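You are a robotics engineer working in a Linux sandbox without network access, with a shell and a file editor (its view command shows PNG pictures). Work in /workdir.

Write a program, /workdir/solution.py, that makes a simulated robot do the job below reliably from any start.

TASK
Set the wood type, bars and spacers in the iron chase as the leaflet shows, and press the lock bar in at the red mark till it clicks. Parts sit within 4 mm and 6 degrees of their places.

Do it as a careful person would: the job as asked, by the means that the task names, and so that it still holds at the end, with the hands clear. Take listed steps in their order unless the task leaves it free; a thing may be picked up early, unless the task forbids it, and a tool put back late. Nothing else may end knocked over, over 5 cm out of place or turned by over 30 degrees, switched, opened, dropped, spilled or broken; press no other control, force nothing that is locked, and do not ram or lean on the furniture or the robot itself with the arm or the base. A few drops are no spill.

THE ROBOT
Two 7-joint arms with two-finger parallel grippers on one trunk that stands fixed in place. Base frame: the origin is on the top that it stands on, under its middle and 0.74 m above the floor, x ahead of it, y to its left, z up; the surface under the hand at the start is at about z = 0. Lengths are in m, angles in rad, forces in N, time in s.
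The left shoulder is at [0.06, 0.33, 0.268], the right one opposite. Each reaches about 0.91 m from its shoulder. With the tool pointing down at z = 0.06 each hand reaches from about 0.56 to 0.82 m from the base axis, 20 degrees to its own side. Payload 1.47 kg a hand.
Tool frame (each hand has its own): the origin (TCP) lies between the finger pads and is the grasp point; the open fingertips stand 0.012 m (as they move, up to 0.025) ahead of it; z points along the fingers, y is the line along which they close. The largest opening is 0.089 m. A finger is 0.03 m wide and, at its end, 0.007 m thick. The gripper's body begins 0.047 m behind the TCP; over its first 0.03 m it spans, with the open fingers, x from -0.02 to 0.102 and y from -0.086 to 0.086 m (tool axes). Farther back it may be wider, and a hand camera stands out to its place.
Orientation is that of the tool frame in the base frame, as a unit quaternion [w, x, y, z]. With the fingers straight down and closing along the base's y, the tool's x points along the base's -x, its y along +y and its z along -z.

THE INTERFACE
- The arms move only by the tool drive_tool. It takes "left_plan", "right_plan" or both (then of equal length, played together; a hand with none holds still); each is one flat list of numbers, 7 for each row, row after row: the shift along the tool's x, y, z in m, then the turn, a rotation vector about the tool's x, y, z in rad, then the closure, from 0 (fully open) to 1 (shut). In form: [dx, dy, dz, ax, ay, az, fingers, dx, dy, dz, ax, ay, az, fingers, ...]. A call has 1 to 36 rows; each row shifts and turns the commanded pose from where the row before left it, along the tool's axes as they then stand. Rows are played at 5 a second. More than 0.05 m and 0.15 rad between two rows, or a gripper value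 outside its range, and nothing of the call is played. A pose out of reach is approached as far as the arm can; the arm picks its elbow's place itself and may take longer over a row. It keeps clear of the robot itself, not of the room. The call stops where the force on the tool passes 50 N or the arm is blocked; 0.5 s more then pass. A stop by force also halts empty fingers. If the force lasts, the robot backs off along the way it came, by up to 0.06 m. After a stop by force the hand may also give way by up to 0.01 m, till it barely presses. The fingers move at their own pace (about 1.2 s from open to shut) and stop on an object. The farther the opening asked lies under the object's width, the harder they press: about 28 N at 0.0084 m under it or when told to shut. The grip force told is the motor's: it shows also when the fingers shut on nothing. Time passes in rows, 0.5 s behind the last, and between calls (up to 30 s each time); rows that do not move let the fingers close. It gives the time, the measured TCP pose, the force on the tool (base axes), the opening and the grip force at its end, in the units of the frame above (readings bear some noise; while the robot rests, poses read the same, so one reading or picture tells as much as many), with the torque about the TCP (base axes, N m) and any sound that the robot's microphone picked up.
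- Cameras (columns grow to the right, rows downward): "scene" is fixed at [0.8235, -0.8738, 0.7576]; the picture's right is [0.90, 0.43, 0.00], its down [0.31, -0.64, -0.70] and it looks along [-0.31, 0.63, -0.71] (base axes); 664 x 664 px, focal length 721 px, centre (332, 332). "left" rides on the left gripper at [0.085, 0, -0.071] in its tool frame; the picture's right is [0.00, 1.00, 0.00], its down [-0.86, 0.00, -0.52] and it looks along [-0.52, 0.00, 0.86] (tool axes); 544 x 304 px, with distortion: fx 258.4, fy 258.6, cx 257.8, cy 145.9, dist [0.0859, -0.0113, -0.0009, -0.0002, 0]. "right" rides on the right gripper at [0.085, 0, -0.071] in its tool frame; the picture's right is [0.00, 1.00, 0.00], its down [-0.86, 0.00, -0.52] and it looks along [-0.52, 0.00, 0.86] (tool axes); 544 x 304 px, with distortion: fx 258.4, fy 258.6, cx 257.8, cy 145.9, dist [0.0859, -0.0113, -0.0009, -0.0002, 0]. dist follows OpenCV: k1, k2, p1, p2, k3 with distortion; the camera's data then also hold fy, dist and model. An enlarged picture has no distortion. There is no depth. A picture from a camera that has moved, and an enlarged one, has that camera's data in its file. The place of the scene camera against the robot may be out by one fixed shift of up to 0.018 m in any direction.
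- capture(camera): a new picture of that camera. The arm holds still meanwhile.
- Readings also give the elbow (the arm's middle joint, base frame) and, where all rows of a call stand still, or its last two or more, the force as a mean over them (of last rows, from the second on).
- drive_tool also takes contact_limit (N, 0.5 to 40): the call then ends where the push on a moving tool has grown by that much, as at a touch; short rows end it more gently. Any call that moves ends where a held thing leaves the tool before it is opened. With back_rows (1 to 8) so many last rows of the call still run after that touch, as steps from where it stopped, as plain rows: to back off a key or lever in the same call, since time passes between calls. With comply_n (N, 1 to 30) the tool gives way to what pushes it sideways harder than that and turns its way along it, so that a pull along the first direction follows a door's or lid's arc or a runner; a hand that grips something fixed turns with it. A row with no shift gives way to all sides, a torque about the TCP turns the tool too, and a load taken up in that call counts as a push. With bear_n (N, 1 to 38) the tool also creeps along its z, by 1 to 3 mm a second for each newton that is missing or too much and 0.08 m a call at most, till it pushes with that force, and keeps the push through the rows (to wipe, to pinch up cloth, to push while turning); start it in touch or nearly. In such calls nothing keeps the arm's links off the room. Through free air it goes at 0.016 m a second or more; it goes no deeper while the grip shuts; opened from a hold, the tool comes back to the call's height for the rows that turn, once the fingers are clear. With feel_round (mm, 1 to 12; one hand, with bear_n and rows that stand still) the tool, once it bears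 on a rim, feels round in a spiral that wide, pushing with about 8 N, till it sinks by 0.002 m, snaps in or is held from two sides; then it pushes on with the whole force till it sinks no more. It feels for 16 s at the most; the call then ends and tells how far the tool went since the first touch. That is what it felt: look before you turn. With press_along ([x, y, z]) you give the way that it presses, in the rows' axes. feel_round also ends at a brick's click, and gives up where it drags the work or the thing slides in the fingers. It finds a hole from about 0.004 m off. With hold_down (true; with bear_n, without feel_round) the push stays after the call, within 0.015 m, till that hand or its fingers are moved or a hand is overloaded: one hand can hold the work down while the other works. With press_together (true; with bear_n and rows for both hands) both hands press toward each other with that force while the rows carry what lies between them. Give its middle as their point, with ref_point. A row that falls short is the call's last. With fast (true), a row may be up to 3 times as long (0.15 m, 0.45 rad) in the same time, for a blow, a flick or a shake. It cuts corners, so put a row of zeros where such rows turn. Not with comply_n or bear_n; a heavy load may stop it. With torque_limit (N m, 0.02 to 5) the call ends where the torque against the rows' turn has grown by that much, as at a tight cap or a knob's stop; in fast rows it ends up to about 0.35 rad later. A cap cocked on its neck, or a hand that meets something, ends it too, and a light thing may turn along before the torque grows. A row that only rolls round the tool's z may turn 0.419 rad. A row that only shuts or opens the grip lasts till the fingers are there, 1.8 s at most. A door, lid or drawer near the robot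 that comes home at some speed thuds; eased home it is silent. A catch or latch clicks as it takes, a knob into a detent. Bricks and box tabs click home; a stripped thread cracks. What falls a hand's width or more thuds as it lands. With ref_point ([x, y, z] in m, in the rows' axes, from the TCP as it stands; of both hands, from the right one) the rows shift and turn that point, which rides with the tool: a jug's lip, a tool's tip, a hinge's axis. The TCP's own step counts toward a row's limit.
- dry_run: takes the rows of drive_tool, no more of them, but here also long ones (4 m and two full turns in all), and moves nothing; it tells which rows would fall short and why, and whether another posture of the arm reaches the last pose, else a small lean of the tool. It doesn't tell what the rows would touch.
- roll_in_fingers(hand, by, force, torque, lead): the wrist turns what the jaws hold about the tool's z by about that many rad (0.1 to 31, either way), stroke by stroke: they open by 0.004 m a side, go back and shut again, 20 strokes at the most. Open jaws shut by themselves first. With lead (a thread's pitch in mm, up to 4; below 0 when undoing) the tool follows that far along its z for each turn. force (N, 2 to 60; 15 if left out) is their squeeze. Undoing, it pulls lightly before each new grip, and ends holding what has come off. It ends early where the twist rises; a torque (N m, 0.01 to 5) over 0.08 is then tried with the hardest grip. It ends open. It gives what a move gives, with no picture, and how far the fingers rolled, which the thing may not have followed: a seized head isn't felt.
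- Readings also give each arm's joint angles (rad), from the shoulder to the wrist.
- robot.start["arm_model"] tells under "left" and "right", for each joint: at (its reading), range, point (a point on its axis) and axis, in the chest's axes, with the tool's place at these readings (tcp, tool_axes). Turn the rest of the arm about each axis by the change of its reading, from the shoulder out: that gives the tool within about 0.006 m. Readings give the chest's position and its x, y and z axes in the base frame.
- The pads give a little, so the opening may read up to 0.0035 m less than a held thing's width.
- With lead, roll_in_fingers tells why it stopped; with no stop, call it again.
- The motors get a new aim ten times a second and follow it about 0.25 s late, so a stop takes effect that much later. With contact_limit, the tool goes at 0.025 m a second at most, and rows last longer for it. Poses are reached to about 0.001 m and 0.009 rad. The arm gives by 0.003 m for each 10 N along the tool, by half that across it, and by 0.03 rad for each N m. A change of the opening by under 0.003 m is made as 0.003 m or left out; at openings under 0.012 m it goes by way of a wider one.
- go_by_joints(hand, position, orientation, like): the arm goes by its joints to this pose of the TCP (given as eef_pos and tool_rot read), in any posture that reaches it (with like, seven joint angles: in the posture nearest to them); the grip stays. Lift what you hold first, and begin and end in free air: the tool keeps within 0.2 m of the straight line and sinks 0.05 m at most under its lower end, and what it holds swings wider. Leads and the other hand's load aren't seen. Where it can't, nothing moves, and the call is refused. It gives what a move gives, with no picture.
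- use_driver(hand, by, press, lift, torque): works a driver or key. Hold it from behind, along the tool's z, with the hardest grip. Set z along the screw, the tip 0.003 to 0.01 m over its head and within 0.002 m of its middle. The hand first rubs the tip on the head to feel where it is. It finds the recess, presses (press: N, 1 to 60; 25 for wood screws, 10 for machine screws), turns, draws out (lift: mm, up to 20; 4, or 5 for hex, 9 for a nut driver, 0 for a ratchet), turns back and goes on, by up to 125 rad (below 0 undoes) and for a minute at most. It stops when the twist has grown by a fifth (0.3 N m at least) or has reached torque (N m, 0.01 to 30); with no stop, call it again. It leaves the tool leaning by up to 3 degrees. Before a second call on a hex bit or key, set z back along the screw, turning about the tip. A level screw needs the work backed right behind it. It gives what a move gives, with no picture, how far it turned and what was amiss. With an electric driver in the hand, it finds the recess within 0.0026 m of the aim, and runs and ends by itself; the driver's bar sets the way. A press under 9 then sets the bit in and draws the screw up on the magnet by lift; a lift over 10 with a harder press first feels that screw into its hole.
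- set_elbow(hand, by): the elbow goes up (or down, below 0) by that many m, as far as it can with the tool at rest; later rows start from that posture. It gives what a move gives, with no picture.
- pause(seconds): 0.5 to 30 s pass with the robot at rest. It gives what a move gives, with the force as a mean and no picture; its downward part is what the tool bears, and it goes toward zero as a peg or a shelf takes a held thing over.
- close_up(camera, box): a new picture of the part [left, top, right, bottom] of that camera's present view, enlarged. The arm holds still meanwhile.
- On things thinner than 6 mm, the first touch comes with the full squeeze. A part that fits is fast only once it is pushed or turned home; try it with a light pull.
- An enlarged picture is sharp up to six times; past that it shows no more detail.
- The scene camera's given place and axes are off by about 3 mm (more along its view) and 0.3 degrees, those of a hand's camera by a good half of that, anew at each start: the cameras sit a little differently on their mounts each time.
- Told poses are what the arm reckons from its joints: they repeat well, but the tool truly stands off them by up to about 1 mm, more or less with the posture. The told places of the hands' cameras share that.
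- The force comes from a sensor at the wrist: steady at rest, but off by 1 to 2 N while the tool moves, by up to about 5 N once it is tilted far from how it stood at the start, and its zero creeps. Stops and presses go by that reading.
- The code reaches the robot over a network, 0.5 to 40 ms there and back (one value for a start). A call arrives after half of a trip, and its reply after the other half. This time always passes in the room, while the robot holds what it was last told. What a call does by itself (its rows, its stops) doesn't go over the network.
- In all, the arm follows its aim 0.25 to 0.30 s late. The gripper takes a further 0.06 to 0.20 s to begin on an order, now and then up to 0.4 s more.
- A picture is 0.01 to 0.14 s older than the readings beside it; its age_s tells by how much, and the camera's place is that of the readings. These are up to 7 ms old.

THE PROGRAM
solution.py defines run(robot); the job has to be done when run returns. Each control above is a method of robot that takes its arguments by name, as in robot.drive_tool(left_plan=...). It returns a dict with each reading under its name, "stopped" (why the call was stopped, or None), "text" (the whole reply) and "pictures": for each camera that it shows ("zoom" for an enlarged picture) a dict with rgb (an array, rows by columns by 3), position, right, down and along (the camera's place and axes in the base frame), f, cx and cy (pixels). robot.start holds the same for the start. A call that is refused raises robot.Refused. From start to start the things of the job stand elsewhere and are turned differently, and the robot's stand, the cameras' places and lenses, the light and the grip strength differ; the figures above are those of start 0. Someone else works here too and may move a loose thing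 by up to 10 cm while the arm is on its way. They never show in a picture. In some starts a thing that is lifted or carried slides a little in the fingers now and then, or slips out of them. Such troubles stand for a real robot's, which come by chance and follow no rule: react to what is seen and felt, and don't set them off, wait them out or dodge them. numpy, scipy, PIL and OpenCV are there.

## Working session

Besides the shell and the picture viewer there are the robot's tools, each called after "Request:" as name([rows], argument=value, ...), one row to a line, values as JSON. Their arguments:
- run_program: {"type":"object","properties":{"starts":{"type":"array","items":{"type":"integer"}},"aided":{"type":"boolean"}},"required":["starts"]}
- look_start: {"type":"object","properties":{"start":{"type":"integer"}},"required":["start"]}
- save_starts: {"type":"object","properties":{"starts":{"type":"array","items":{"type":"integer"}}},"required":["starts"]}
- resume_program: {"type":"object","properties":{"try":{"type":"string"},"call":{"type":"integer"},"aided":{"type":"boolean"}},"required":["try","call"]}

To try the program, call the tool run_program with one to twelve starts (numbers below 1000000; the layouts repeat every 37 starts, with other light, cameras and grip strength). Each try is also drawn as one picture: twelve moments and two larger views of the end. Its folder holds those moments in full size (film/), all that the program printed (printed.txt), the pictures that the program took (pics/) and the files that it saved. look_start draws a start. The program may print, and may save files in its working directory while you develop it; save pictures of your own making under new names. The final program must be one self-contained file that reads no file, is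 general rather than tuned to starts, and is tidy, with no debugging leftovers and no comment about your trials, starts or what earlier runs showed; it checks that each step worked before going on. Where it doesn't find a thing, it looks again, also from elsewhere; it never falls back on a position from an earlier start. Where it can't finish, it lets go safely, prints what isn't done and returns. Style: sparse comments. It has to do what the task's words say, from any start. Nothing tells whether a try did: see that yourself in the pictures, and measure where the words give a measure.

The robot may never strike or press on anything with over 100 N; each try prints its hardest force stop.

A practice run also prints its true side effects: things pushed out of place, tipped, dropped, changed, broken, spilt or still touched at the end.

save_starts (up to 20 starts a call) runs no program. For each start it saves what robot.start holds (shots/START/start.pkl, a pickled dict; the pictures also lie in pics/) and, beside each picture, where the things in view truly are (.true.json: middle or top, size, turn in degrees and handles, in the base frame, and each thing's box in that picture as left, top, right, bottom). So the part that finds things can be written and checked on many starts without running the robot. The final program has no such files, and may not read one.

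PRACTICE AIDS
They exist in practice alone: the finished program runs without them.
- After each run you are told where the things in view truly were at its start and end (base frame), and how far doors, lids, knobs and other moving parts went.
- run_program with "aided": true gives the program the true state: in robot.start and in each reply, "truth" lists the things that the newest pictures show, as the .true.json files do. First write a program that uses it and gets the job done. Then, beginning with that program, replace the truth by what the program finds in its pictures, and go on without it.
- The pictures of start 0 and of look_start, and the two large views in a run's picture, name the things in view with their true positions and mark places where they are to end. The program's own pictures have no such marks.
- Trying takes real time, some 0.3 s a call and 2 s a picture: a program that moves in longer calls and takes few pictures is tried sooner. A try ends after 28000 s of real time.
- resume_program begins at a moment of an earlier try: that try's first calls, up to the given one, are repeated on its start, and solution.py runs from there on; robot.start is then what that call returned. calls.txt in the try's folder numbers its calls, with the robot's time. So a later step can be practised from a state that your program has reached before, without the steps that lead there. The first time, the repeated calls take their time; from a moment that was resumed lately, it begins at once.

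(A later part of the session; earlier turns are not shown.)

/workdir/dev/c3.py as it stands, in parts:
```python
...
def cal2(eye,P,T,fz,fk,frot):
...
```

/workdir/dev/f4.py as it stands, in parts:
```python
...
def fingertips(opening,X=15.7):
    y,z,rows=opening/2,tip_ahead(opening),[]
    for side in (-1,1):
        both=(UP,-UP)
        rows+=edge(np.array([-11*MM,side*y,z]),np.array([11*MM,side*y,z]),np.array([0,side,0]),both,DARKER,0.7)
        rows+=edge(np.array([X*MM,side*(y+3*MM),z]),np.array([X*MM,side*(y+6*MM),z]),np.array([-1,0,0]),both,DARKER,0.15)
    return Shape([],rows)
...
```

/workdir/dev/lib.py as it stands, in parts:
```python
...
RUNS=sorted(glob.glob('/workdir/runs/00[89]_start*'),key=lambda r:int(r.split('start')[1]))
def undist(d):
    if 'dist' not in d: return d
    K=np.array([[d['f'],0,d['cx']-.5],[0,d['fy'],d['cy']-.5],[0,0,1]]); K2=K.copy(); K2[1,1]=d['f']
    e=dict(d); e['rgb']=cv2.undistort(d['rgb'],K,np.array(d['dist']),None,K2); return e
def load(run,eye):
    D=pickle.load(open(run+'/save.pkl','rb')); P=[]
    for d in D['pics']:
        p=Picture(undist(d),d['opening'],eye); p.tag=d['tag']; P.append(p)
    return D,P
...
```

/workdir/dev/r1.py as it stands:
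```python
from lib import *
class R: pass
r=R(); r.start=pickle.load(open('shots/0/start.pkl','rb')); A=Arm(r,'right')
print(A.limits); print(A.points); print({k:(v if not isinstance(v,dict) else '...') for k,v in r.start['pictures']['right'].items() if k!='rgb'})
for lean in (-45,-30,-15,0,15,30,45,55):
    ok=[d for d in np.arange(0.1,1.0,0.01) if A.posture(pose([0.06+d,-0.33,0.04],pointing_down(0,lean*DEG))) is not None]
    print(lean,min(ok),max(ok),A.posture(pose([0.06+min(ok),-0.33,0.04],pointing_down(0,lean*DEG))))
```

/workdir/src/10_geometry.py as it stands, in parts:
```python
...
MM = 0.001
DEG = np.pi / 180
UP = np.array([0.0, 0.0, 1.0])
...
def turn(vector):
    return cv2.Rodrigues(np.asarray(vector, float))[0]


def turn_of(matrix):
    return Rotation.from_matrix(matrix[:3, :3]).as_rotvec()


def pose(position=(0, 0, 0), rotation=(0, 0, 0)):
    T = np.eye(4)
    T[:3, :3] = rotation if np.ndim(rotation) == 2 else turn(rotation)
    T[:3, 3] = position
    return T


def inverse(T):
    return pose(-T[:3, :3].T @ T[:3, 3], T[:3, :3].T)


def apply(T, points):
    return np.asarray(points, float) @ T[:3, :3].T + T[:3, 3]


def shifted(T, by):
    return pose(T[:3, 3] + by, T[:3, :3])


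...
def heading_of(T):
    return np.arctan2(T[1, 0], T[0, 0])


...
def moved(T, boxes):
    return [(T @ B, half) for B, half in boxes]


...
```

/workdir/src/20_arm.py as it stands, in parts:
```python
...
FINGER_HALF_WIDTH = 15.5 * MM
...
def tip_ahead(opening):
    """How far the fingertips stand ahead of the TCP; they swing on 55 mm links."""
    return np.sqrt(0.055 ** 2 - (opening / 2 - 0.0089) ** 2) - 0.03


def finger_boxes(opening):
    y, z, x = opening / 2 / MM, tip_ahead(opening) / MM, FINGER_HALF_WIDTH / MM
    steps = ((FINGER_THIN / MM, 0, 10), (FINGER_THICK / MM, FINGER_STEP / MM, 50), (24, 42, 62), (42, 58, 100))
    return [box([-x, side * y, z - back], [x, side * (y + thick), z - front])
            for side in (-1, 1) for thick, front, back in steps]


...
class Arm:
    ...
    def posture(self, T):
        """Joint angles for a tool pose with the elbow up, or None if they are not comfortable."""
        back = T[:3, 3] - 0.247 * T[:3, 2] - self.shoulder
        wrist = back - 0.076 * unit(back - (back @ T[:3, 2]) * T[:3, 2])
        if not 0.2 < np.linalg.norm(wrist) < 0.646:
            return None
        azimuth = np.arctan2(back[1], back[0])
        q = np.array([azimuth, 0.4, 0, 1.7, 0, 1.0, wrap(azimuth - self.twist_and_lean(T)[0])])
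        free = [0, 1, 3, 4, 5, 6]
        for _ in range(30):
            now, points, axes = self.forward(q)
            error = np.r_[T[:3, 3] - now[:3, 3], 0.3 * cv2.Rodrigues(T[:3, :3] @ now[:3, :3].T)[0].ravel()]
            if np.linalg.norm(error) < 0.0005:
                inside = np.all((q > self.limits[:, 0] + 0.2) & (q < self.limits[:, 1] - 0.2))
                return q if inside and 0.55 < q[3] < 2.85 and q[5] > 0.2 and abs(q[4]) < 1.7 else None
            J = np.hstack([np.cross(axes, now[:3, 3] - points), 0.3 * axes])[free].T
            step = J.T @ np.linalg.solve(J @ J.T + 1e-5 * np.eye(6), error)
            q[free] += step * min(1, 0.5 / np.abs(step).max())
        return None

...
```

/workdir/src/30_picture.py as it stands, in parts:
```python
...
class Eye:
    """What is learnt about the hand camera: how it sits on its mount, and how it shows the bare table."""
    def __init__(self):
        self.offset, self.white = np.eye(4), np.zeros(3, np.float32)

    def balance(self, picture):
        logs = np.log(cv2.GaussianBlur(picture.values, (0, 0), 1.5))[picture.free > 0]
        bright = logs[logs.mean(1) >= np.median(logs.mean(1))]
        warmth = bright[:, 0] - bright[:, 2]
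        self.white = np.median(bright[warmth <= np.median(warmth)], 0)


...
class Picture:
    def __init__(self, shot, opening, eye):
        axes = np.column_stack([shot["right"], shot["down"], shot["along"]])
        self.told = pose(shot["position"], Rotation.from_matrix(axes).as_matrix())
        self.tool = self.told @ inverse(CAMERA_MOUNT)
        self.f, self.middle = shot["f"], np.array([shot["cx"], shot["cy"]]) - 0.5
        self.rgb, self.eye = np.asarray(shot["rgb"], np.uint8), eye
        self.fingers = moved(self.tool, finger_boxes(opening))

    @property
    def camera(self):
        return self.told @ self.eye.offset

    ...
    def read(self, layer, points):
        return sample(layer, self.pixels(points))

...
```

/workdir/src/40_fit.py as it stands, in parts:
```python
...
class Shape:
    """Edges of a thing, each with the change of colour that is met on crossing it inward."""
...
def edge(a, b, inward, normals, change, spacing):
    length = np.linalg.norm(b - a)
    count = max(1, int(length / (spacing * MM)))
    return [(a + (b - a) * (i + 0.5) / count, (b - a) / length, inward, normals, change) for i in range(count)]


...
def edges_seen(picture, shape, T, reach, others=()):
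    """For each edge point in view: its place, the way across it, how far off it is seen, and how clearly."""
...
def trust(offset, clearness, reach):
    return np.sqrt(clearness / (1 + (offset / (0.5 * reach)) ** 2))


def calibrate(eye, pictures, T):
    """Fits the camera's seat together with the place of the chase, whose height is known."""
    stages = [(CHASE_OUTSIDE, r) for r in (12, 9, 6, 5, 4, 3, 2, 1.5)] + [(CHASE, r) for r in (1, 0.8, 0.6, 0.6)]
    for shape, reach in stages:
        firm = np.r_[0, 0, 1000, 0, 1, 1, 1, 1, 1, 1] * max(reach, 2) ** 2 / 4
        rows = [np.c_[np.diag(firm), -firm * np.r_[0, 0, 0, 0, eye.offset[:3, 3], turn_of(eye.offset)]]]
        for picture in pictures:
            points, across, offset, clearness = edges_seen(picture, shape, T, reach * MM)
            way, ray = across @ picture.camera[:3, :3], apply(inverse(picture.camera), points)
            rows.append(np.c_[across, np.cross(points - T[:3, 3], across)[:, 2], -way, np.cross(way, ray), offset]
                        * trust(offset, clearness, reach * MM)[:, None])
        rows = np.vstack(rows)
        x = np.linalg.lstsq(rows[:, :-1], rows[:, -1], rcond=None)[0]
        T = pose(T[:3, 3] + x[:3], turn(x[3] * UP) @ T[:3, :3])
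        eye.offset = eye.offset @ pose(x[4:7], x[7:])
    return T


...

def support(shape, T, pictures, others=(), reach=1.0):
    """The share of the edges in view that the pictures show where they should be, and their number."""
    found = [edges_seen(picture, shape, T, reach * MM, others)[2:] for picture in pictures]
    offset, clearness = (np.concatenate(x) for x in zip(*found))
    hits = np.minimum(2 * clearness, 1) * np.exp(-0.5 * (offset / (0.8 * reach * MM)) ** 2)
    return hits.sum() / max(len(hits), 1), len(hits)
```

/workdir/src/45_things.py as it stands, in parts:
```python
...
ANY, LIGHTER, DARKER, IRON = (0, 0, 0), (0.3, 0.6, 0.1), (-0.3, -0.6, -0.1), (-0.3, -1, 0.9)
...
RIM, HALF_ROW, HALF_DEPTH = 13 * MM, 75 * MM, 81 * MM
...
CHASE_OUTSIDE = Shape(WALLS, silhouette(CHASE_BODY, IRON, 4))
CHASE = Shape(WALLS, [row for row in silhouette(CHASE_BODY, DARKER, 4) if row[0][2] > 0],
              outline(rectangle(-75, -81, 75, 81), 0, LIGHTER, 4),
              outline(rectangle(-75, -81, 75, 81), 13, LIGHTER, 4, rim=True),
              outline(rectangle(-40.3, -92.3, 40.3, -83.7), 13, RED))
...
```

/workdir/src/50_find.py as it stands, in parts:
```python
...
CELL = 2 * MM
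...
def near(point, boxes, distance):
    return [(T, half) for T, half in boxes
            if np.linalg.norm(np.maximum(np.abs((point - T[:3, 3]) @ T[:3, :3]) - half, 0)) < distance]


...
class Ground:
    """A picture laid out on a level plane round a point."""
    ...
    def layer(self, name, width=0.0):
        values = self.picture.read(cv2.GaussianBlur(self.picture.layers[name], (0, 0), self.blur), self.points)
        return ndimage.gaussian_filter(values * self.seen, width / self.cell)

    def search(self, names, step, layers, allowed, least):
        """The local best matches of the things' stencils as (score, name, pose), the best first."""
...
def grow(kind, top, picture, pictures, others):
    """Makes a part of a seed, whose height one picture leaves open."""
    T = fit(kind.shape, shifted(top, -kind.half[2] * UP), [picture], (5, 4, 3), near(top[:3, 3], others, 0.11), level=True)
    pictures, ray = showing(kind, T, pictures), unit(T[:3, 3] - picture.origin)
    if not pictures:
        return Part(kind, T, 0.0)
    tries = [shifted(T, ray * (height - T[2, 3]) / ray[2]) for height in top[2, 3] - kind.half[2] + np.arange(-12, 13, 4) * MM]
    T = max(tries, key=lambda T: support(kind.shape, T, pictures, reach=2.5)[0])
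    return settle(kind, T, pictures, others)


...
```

```bash
cd /workdir; head -30 runs/010_start0/printed.txt | cut -c1-260
```

```text
0.35 -30 0.1 0 0 | None 0.6mm 0.2deg 9.3s [-0.67 -0.18  0.15  2.65  0.04  0.67 -0.03] [ 0.06 -0.32  0.57] True
0.3 -30 0.05 0 0 | None 0.4mm 0.3deg 0.9s [-0.66 -0.19  0.15  2.85  0.05  0.47 -0.04] [ 0.06 -0.32  0.57] True
0.27 -30 0.05 0 0 | None 0.9mm 0.2deg 0.9s [-0.68 -0.29  0.18  2.95  0.12  0.49 -0.08] [ 0.04 -0.3   0.56] False
0.24 -30 0.05 0 0 | None 0.8mm 0.2deg 0.7s [-0.65 -0.42  0.17  3.04  0.14  0.52 -0.09] [ 0.01 -0.28  0.56] False
0.22 -30 0.05 0 0 | None 0.4mm 0.1deg 0.8s [-0.63 -0.53  0.16  3.11  0.15  0.56 -0.1 ] [-0.02 -0.26  0.55] False
0.2 -30 0.05 0 0 | None 1.1mm 0.2deg 1.3s [-0.19 -0.71 -0.57  3.16 -0.58  0.69  0.36] [-0.1  -0.33  0.52] False
0.18 -30 0.05 0 0 | None 0.5mm 0.2deg 1.5s [ 0.15 -1.23 -1.17  3.16 -1.18  1.22  0.7 ] [-0.2  -0.42  0.38] False
0.3 -30 0.05 -60 0 | None 0.3mm 0.3deg 2.4s [ 0.74 -0.76 -1.43  2.75 -1.07  0.89  1.81] [-0.05 -0.5   0.48] True
0.24 -30 0.05 -60 0 | None 0.7mm 0.3deg 0.9s [ 0.44 -0.89 -1.24  2.96 -1.11  0.96  1.79] [-0.11 -0.47  0.47] False
0.21 -30 0.05 -60 0 | None 0.6mm 0.5deg 0.8s [ 0.27 -0.98 -1.15  3.07 -1.12  1.    1.77] [-0.15 -0.44  0.45] False
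0.19 -30 0.05 -60 0 | None 0.5mm 0.5deg 0.7s [ 0.15 -1.08 -1.11  3.14 -1.11  1.08  1.73] [-0.18 -0.42  0.43] False
0.3 -30 0.05 120 0 | None 0.6mm 0.4deg 5.6s [ 0.82 -1.22 -1.47  2.72 -1.33  1.29 -1.19] [-0.09 -0.57  0.37] True
0.24 -30 0.05 120 0 | None 0.8mm 0.2deg 0.9s [ 0.58 -1.27 -1.38  2.93 -1.32  1.31 -1.21] [-0.14 -0.52  0.36] False
0.21 -30 0.05 120 0 | None 0.8mm 0.2deg 0.9s [ 0.42 -1.32 -1.33  3.03 -1.3   1.35 -1.25] [-0.18 -0.49  0.35] False
0.19 -30 0.05 120 0 | None 0.7mm 0.2deg 0.8s [ 0.3  -1.36 -1.29  3.1  -1.28  1.38 -1.3 ] [-0.19 -0.46  0.34] False
clock: 28.4
left_eef_pos: [0.331, 0.3591, 0.4198]
left_tool_rot: [0.0, 0.0, 1.0, 0.0]
left_contact_force: [-0.1, -0.1, 0.3]
left_torque: [0.02, -0.02, -0.01]
left_grip_width: 0.0888
left_finger_force: 0.1
left_joint angles: [0.543, -0.702, -0.363, 2.03, -0.236, 1.775, -2.93]
left_elbow: [-0.0599, 0.4241, 0.5229]
right_eef_pos: [0.2252, -0.4252, 0.05]
right_tool_rot: [-0.001, 0.707, 0.707, -0.001]
right_contact_force: [0.2, 0.0, 0.0]
right_torque: [0.0, 0.02, 0.0]
right_grip_width: 0.0888
right_finger_force: 0.1
```

View /workdir/runs/010_start0/film.png

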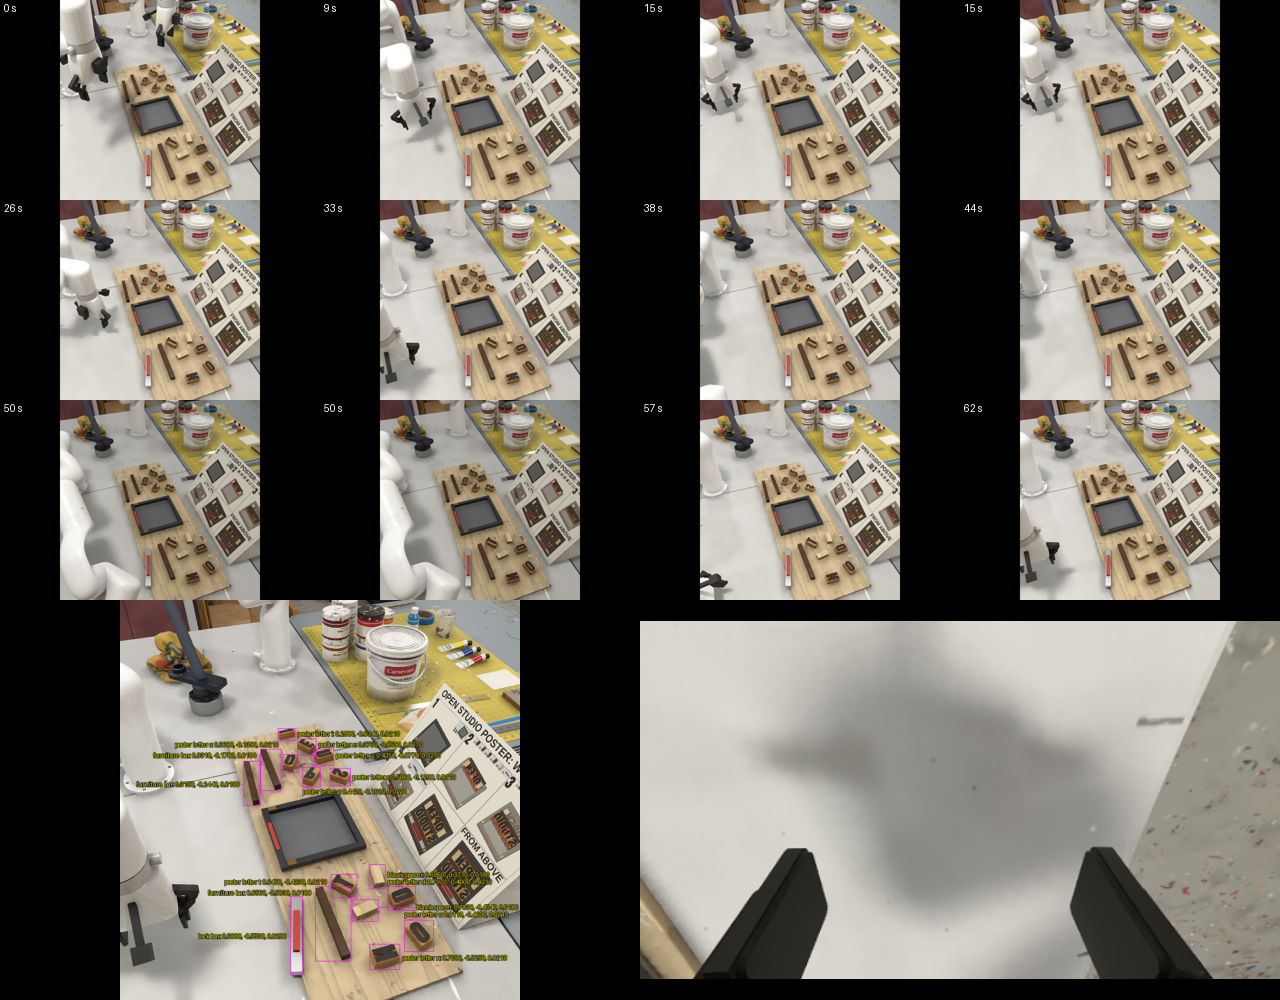

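```bash
cd /workdir; df -h . | tail -1; ls runs/009_start16/pics | head -8; ls runs/010_start0/pics; cat runs/010_start0/calls.txt | tail -4
python3 - <<'E'
import re
p='src/40_fit.py'; s=open(p).read()
a=s.index('def calibrate'); b=s.index('def support')
new='''def fingertips(opening):
    y, z, x, rows = opening / 2, tip_ahead(opening), FINGER_HALF_WIDTH + 0.2 * MM, []
    for side in (-1, 1):
        rows += edge(np.array([-11 * MM, side * y, z]), np.array([11 * MM, side * y, z]), (0, side, 0), (UP, -UP), DARKER, 0.7)
        rows += edge(np.array([x, side * (y + 3 * MM), z]), np.array([x, side * (y + 6 * MM), z]), (-1, 0, 0), (UP, -UP), DARKER, 0.15)
    return Shape([], rows)


def calibrate(eye, T, of_chase, of_fingers):
    """Fits the camera's seat on the hand together with the place of the chase."""
    def rows_of(picture, shape, at, reach, weight):
        points, across, offset, clearness = edges_seen(picture, shape, at, reach * MM)
        way, ray = across @ picture.camera[:3, :3], apply(inverse(picture.camera), points)
        own = np.c_[across, np.cross(points - T[:3, 3], across)[:, 2]] * (at is T)
        return weight * np.c_[own, -way, np.cross(way, ray), offset] * trust(offset, clearness, reach * MM)[:, None]

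    stages = [(CHASE_OUTSIDE, r) for r in (12, 9, 6, 5, 4, 3, 2, 1.5)] + [(CHASE, r) for r in (1.5, 1.5, 1, 0.8, 0.6, 0.6, 0.6)]
    for shape, reach in stages:
        firm = np.r_[0.01, 0.01, 0.01, 0.001, np.repeat([0.1, 0.3], 3) * max(reach, 1) ** 2]
        rows = [np.c_[np.diag(firm), -firm * np.r_[0, 0, 0, 0, eye.offset[:3, 3], turn_of(eye.offset)]]]
        rows += [rows_of(picture, shape, T, reach, 1) for picture in of_chase]
        rows += [rows_of(picture, fingertips(picture.opening), picture.tool, min(reach, 3), 3) for picture in of_fingers]
        rows = np.vstack(rows)
        x = np.linalg.lstsq(rows[:, :-1], rows[:, -1], rcond=None)[0]
        T = pose(T[:3, 3] + x[:3], turn(x[3] * UP) @ T[:3, :3])
        eye.offset = eye.offset @ pose(x[4:7], x[7:])
    return T


FREE, LEVEL, FLAT = np.zeros((0, 6)), np.eye(6)[3:5], np.eye(6)[2:5]


def fit(shape, T, pictures, reaches, others=(), held=FREE):
    """Moves a pose till the shape's edges lie on those in the pictures, but not along the held twists."""
    firm = np.vstack([np.diag(np.repeat([0.3, 0.01], 3)), 100 * held])
    for reach in reaches:
        rows = [np.c_[firm, np.zeros(len(firm))]]
        for picture in pictures:
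            points, across, offset, clearness = edges_seen(picture, shape, T, reach * MM, others)
            rows.append(np.c_[across, np.cross(points - T[:3, 3], across), offset]
                        * trust(offset, clearness, reach * MM)[:, None])
        rows = np.vstack(rows)
        x = np.linalg.lstsq(rows[:, :-1], rows[:, -1], rcond=None)[0]
        T = pose(T[:3, 3] + x[:3], turn(x[3:]) @ T[:3, :3])
    return T


'''
open(p,'w').write(s[:a]+new+s[b:])
p='src/50_find.py'; s=open(p).read()
s=s.replace("near(top[:3, 3], others, 0.11), level=True)","near(top[:3, 3], others, 0.11), LEVEL)")
open(p,'w').write(s)
p='src/30_picture.py'; s=open(p).read()
s=s.replace('''    def __init__(self, shot, opening, eye):
''','''    def __init__(self, shot, eye, opening, masked=True):
''').replace('''        self.rgb, self.eye = np.asarray(shot["rgb"], np.uint8), eye
        self.fingers = moved(self.tool, finger_boxes(opening))
''','''        self.rgb, self.eye, self.opening = np.asarray(shot["rgb"], np.uint8), eye, opening
        self.fingers = moved(self.tool, finger_boxes(opening)) if masked else []
''')
open(p,'w').write(s)
p='dev/lib.py'; s=open(p).read()
s=s.replace("Picture(undist(d),d['opening'],eye)","Picture(undist(d),eye,d['opening'])")
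open(p,'w').write(s)
p='src/20_arm.py'; s=open(p).read()
s=s.replace("if not 0.2 < np.linalg.norm(wrist) < 0.646:","if not 0.12 < np.linalg.norm(wrist) < 0.655:")
s=s.replace('''                inside = np.all((q > self.limits[:, 0] + 0.2) & (q < self.limits[:, 1] - 0.2))
                return q if inside and 0.55 < q[3] < 2.85 and q[5] > 0.2 and abs(q[4]) < 1.7 else None
''','''                margin = np.array([0.2, 0.2, 0.2, 0.06, 0.2, 0.2, 0.2])
                inside = np.all((q > self.limits[:, 0] + margin) & (q < self.limits[:, 1] - margin))
                return q if inside and q[3] > 0.5 and q[5] > 0.08 and abs(q[4]) < 1.7 else None
''')
open(p,'w').write(s)
E
cat > dev/c4.py <<'E'
from lib import *
cal=pickle.load(open('dev/cal2.pkl','rb'))
for run in RUNS:
    eye=Eye(); D,P=load(run,eye); eye.balance(P[0]); t=time.time(); C0,off=cal[run]
    G=Ground(P[0],np.array([0.55,-0.33,0.027]),0.5,lambda x:np.ones(x.shape[:-1],bool),2.5*CELL)
    S=G.search(['chase'],5,[G.layer('iron'),G.layer('red')],G.layer('iron',0.06)>0.12,0.3)
    T=shifted(S[0][2],-RIM*UP)
    s=' '.join('%.2f'%x[0] for x in S[:3])
    T1=fit(CHASE_OUTSIDE,T,[P[0]],(8,6,4,3),held=FLAT)
    Q=[p for p in P if p.tag in('calz',) or p is P[11]]; Q=[Q[i] for i in (0,1,2,3,5)]
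    F=[P[20],P[21]]
    for p in F: p.fingers=[]
    T2=calibrate(eye,T1,Q,F)
    print(run[-7:],s,(T[:3,3]-C0[:3,3])*1e3,'%.1f'%(heading_of(T)/DEG),(T1[:3,3]-C0[:3,3])*1e3,(T2[:3,3]-C0[:3,3])*1e3,'%.2f'%(heading_of(T2)/DEG),(eye.offset-off)[:3,3]*1e3,'%.2f %d'%support(CHASE,T2,Q),'%.1fs'%(time.time()-t))
E
python3 dev/c4.py; python3 dev/r1.py 2>&1 | tail -9
```

```text
/dev/vda        252G  1.9G   80G   3% /
000_left.json
000_left.png
000_right.json
000_right.png
000_scene.json
000_scene.png
004_right.json
004_right.png
000_left.json
000_left.png
000_right.json
000_right.png
000_scene.json
000_scene.png
037_zoom.json
037_zoom.png
038_zoom.json
038_zoom.png
28 61.7 s drive_tool
29 61.7 s close_up
30 61.8 s close_up
31 61.8 s dry_run
_start0 0.96 0.45 0.38 [ 2.02 -0.15  0.76] -45.0 [ 0.18 -1.97  0.77] [ 0.01  0.   -0.04] -45.00 [-0.   -0.01  0.  ] 0.85 1570 0.2s
_start1 1.03 0.56 0.36 [-0.11 -1.23  0.1 ] -45.0 [-2.43 -2.25  0.1 ] [ 0.01  0.01 -0.02] -44.89 [ 0.   -0.02 -0.  ] 0.90 1604 0.2s
_start3 0.99 0.45 0.43 [ 0.8   1.25 -0.58] -45.0 [-0.27  1.63 -0.58] [ 0.   -0.01 -0.02] -45.00 [0. 0. 0.] 0.87 1609 0.2s
_start4 1.12 0.43 0.37 [-0.67 -0.05 -0.04] -45.0 [ 0.58  0.79 -0.03] [ 0.01  0.   -0.02] -45.02 [-0.   -0.01  0.  ] 0.88 1588 0.2s
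_start6 0.99 0.47 0.36 [-0.73 -1.04 -0.07] -45.0 [-0.5   0.3  -0.07] [ 0.01 -0.   -0.05] -44.97 [-0.    0.02 -0.  ] 0.83 1594 0.2s
_start7 1.02 0.43 0.37 [-0.14  0.57  0.26] -45.0 [0.36 0.24 0.26] [-0.01 -0.01 -0.01] -45.03 [-0.   -0.    0.01] 0.87 1590 0.2s
_start8 0.99 0.50 0.35 [-0.72 -0.51  0.16] -45.0 [-0.23 -1.41  0.16] [-0.   -0.01 -0.01] -45.00 [-0.  0.  0.] 0.89 1609 0.3s
start10 0.94 0.40 0.39 [-0.7  -0.42 -0.73] -45.0 [-0.48 -0.18 -0.73] [ 0.01 -0.01 -0.03] -44.92 [-0.    0.02  0.  ] 0.84 1589 0.3s
start12 1.04 0.44 0.35 [4.76 4.44 0.79] -45.0 [4.11 3.21 0.8 ] [ 0.01 -0.01 -0.  ] -44.96 [-0.01  0.   -0.01] 0.86 1553 0.2s
start16 0.99 0.45 0.39 [6.17 0.35 0.4 ] -45.0 [2.92 2.49 0.39] [ 0.01 -0.   -0.01] -45.07 [-0.01 -0.01  0.  ] 0.87 1584 0.2s
start17 0.97 0.45 0.41 [-1.03  1.23  0.35] -45.0 [-2.21 -0.26  0.35] [ 0.    0.02 -0.01] -45.02 [-0.   -0.03  0.01] 0.89 1600 0.2s
0 0.22999999999999995 0.7199999999999996 [ 0.   -0.42  0.    3.09  0.    0.47  0.  ]
15 0.4099999999999998 0.7799999999999997 [-0.    0.1   0.    2.69 -0.    0.09  0.  ]
30 0.6899999999999997 0.8299999999999996 [-0.    0.74  0.    1.77 -0.    0.1   0.  ]
45 0.8399999999999996 0.8599999999999995 [-0.    1.25  0.    0.99 -0.    0.12  0.  ]
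Traceback (most recent call last):
  File "/workdir/dev/r1.py", line 7, in <module>
    print(lean,min(ok),max(ok),A.posture(pose([0.06+min(ok),-0.33,0.04],pointing_down(0,lean*DEG))))
               ~~~^^^^
ValueError: min() iterable argument is empty
```

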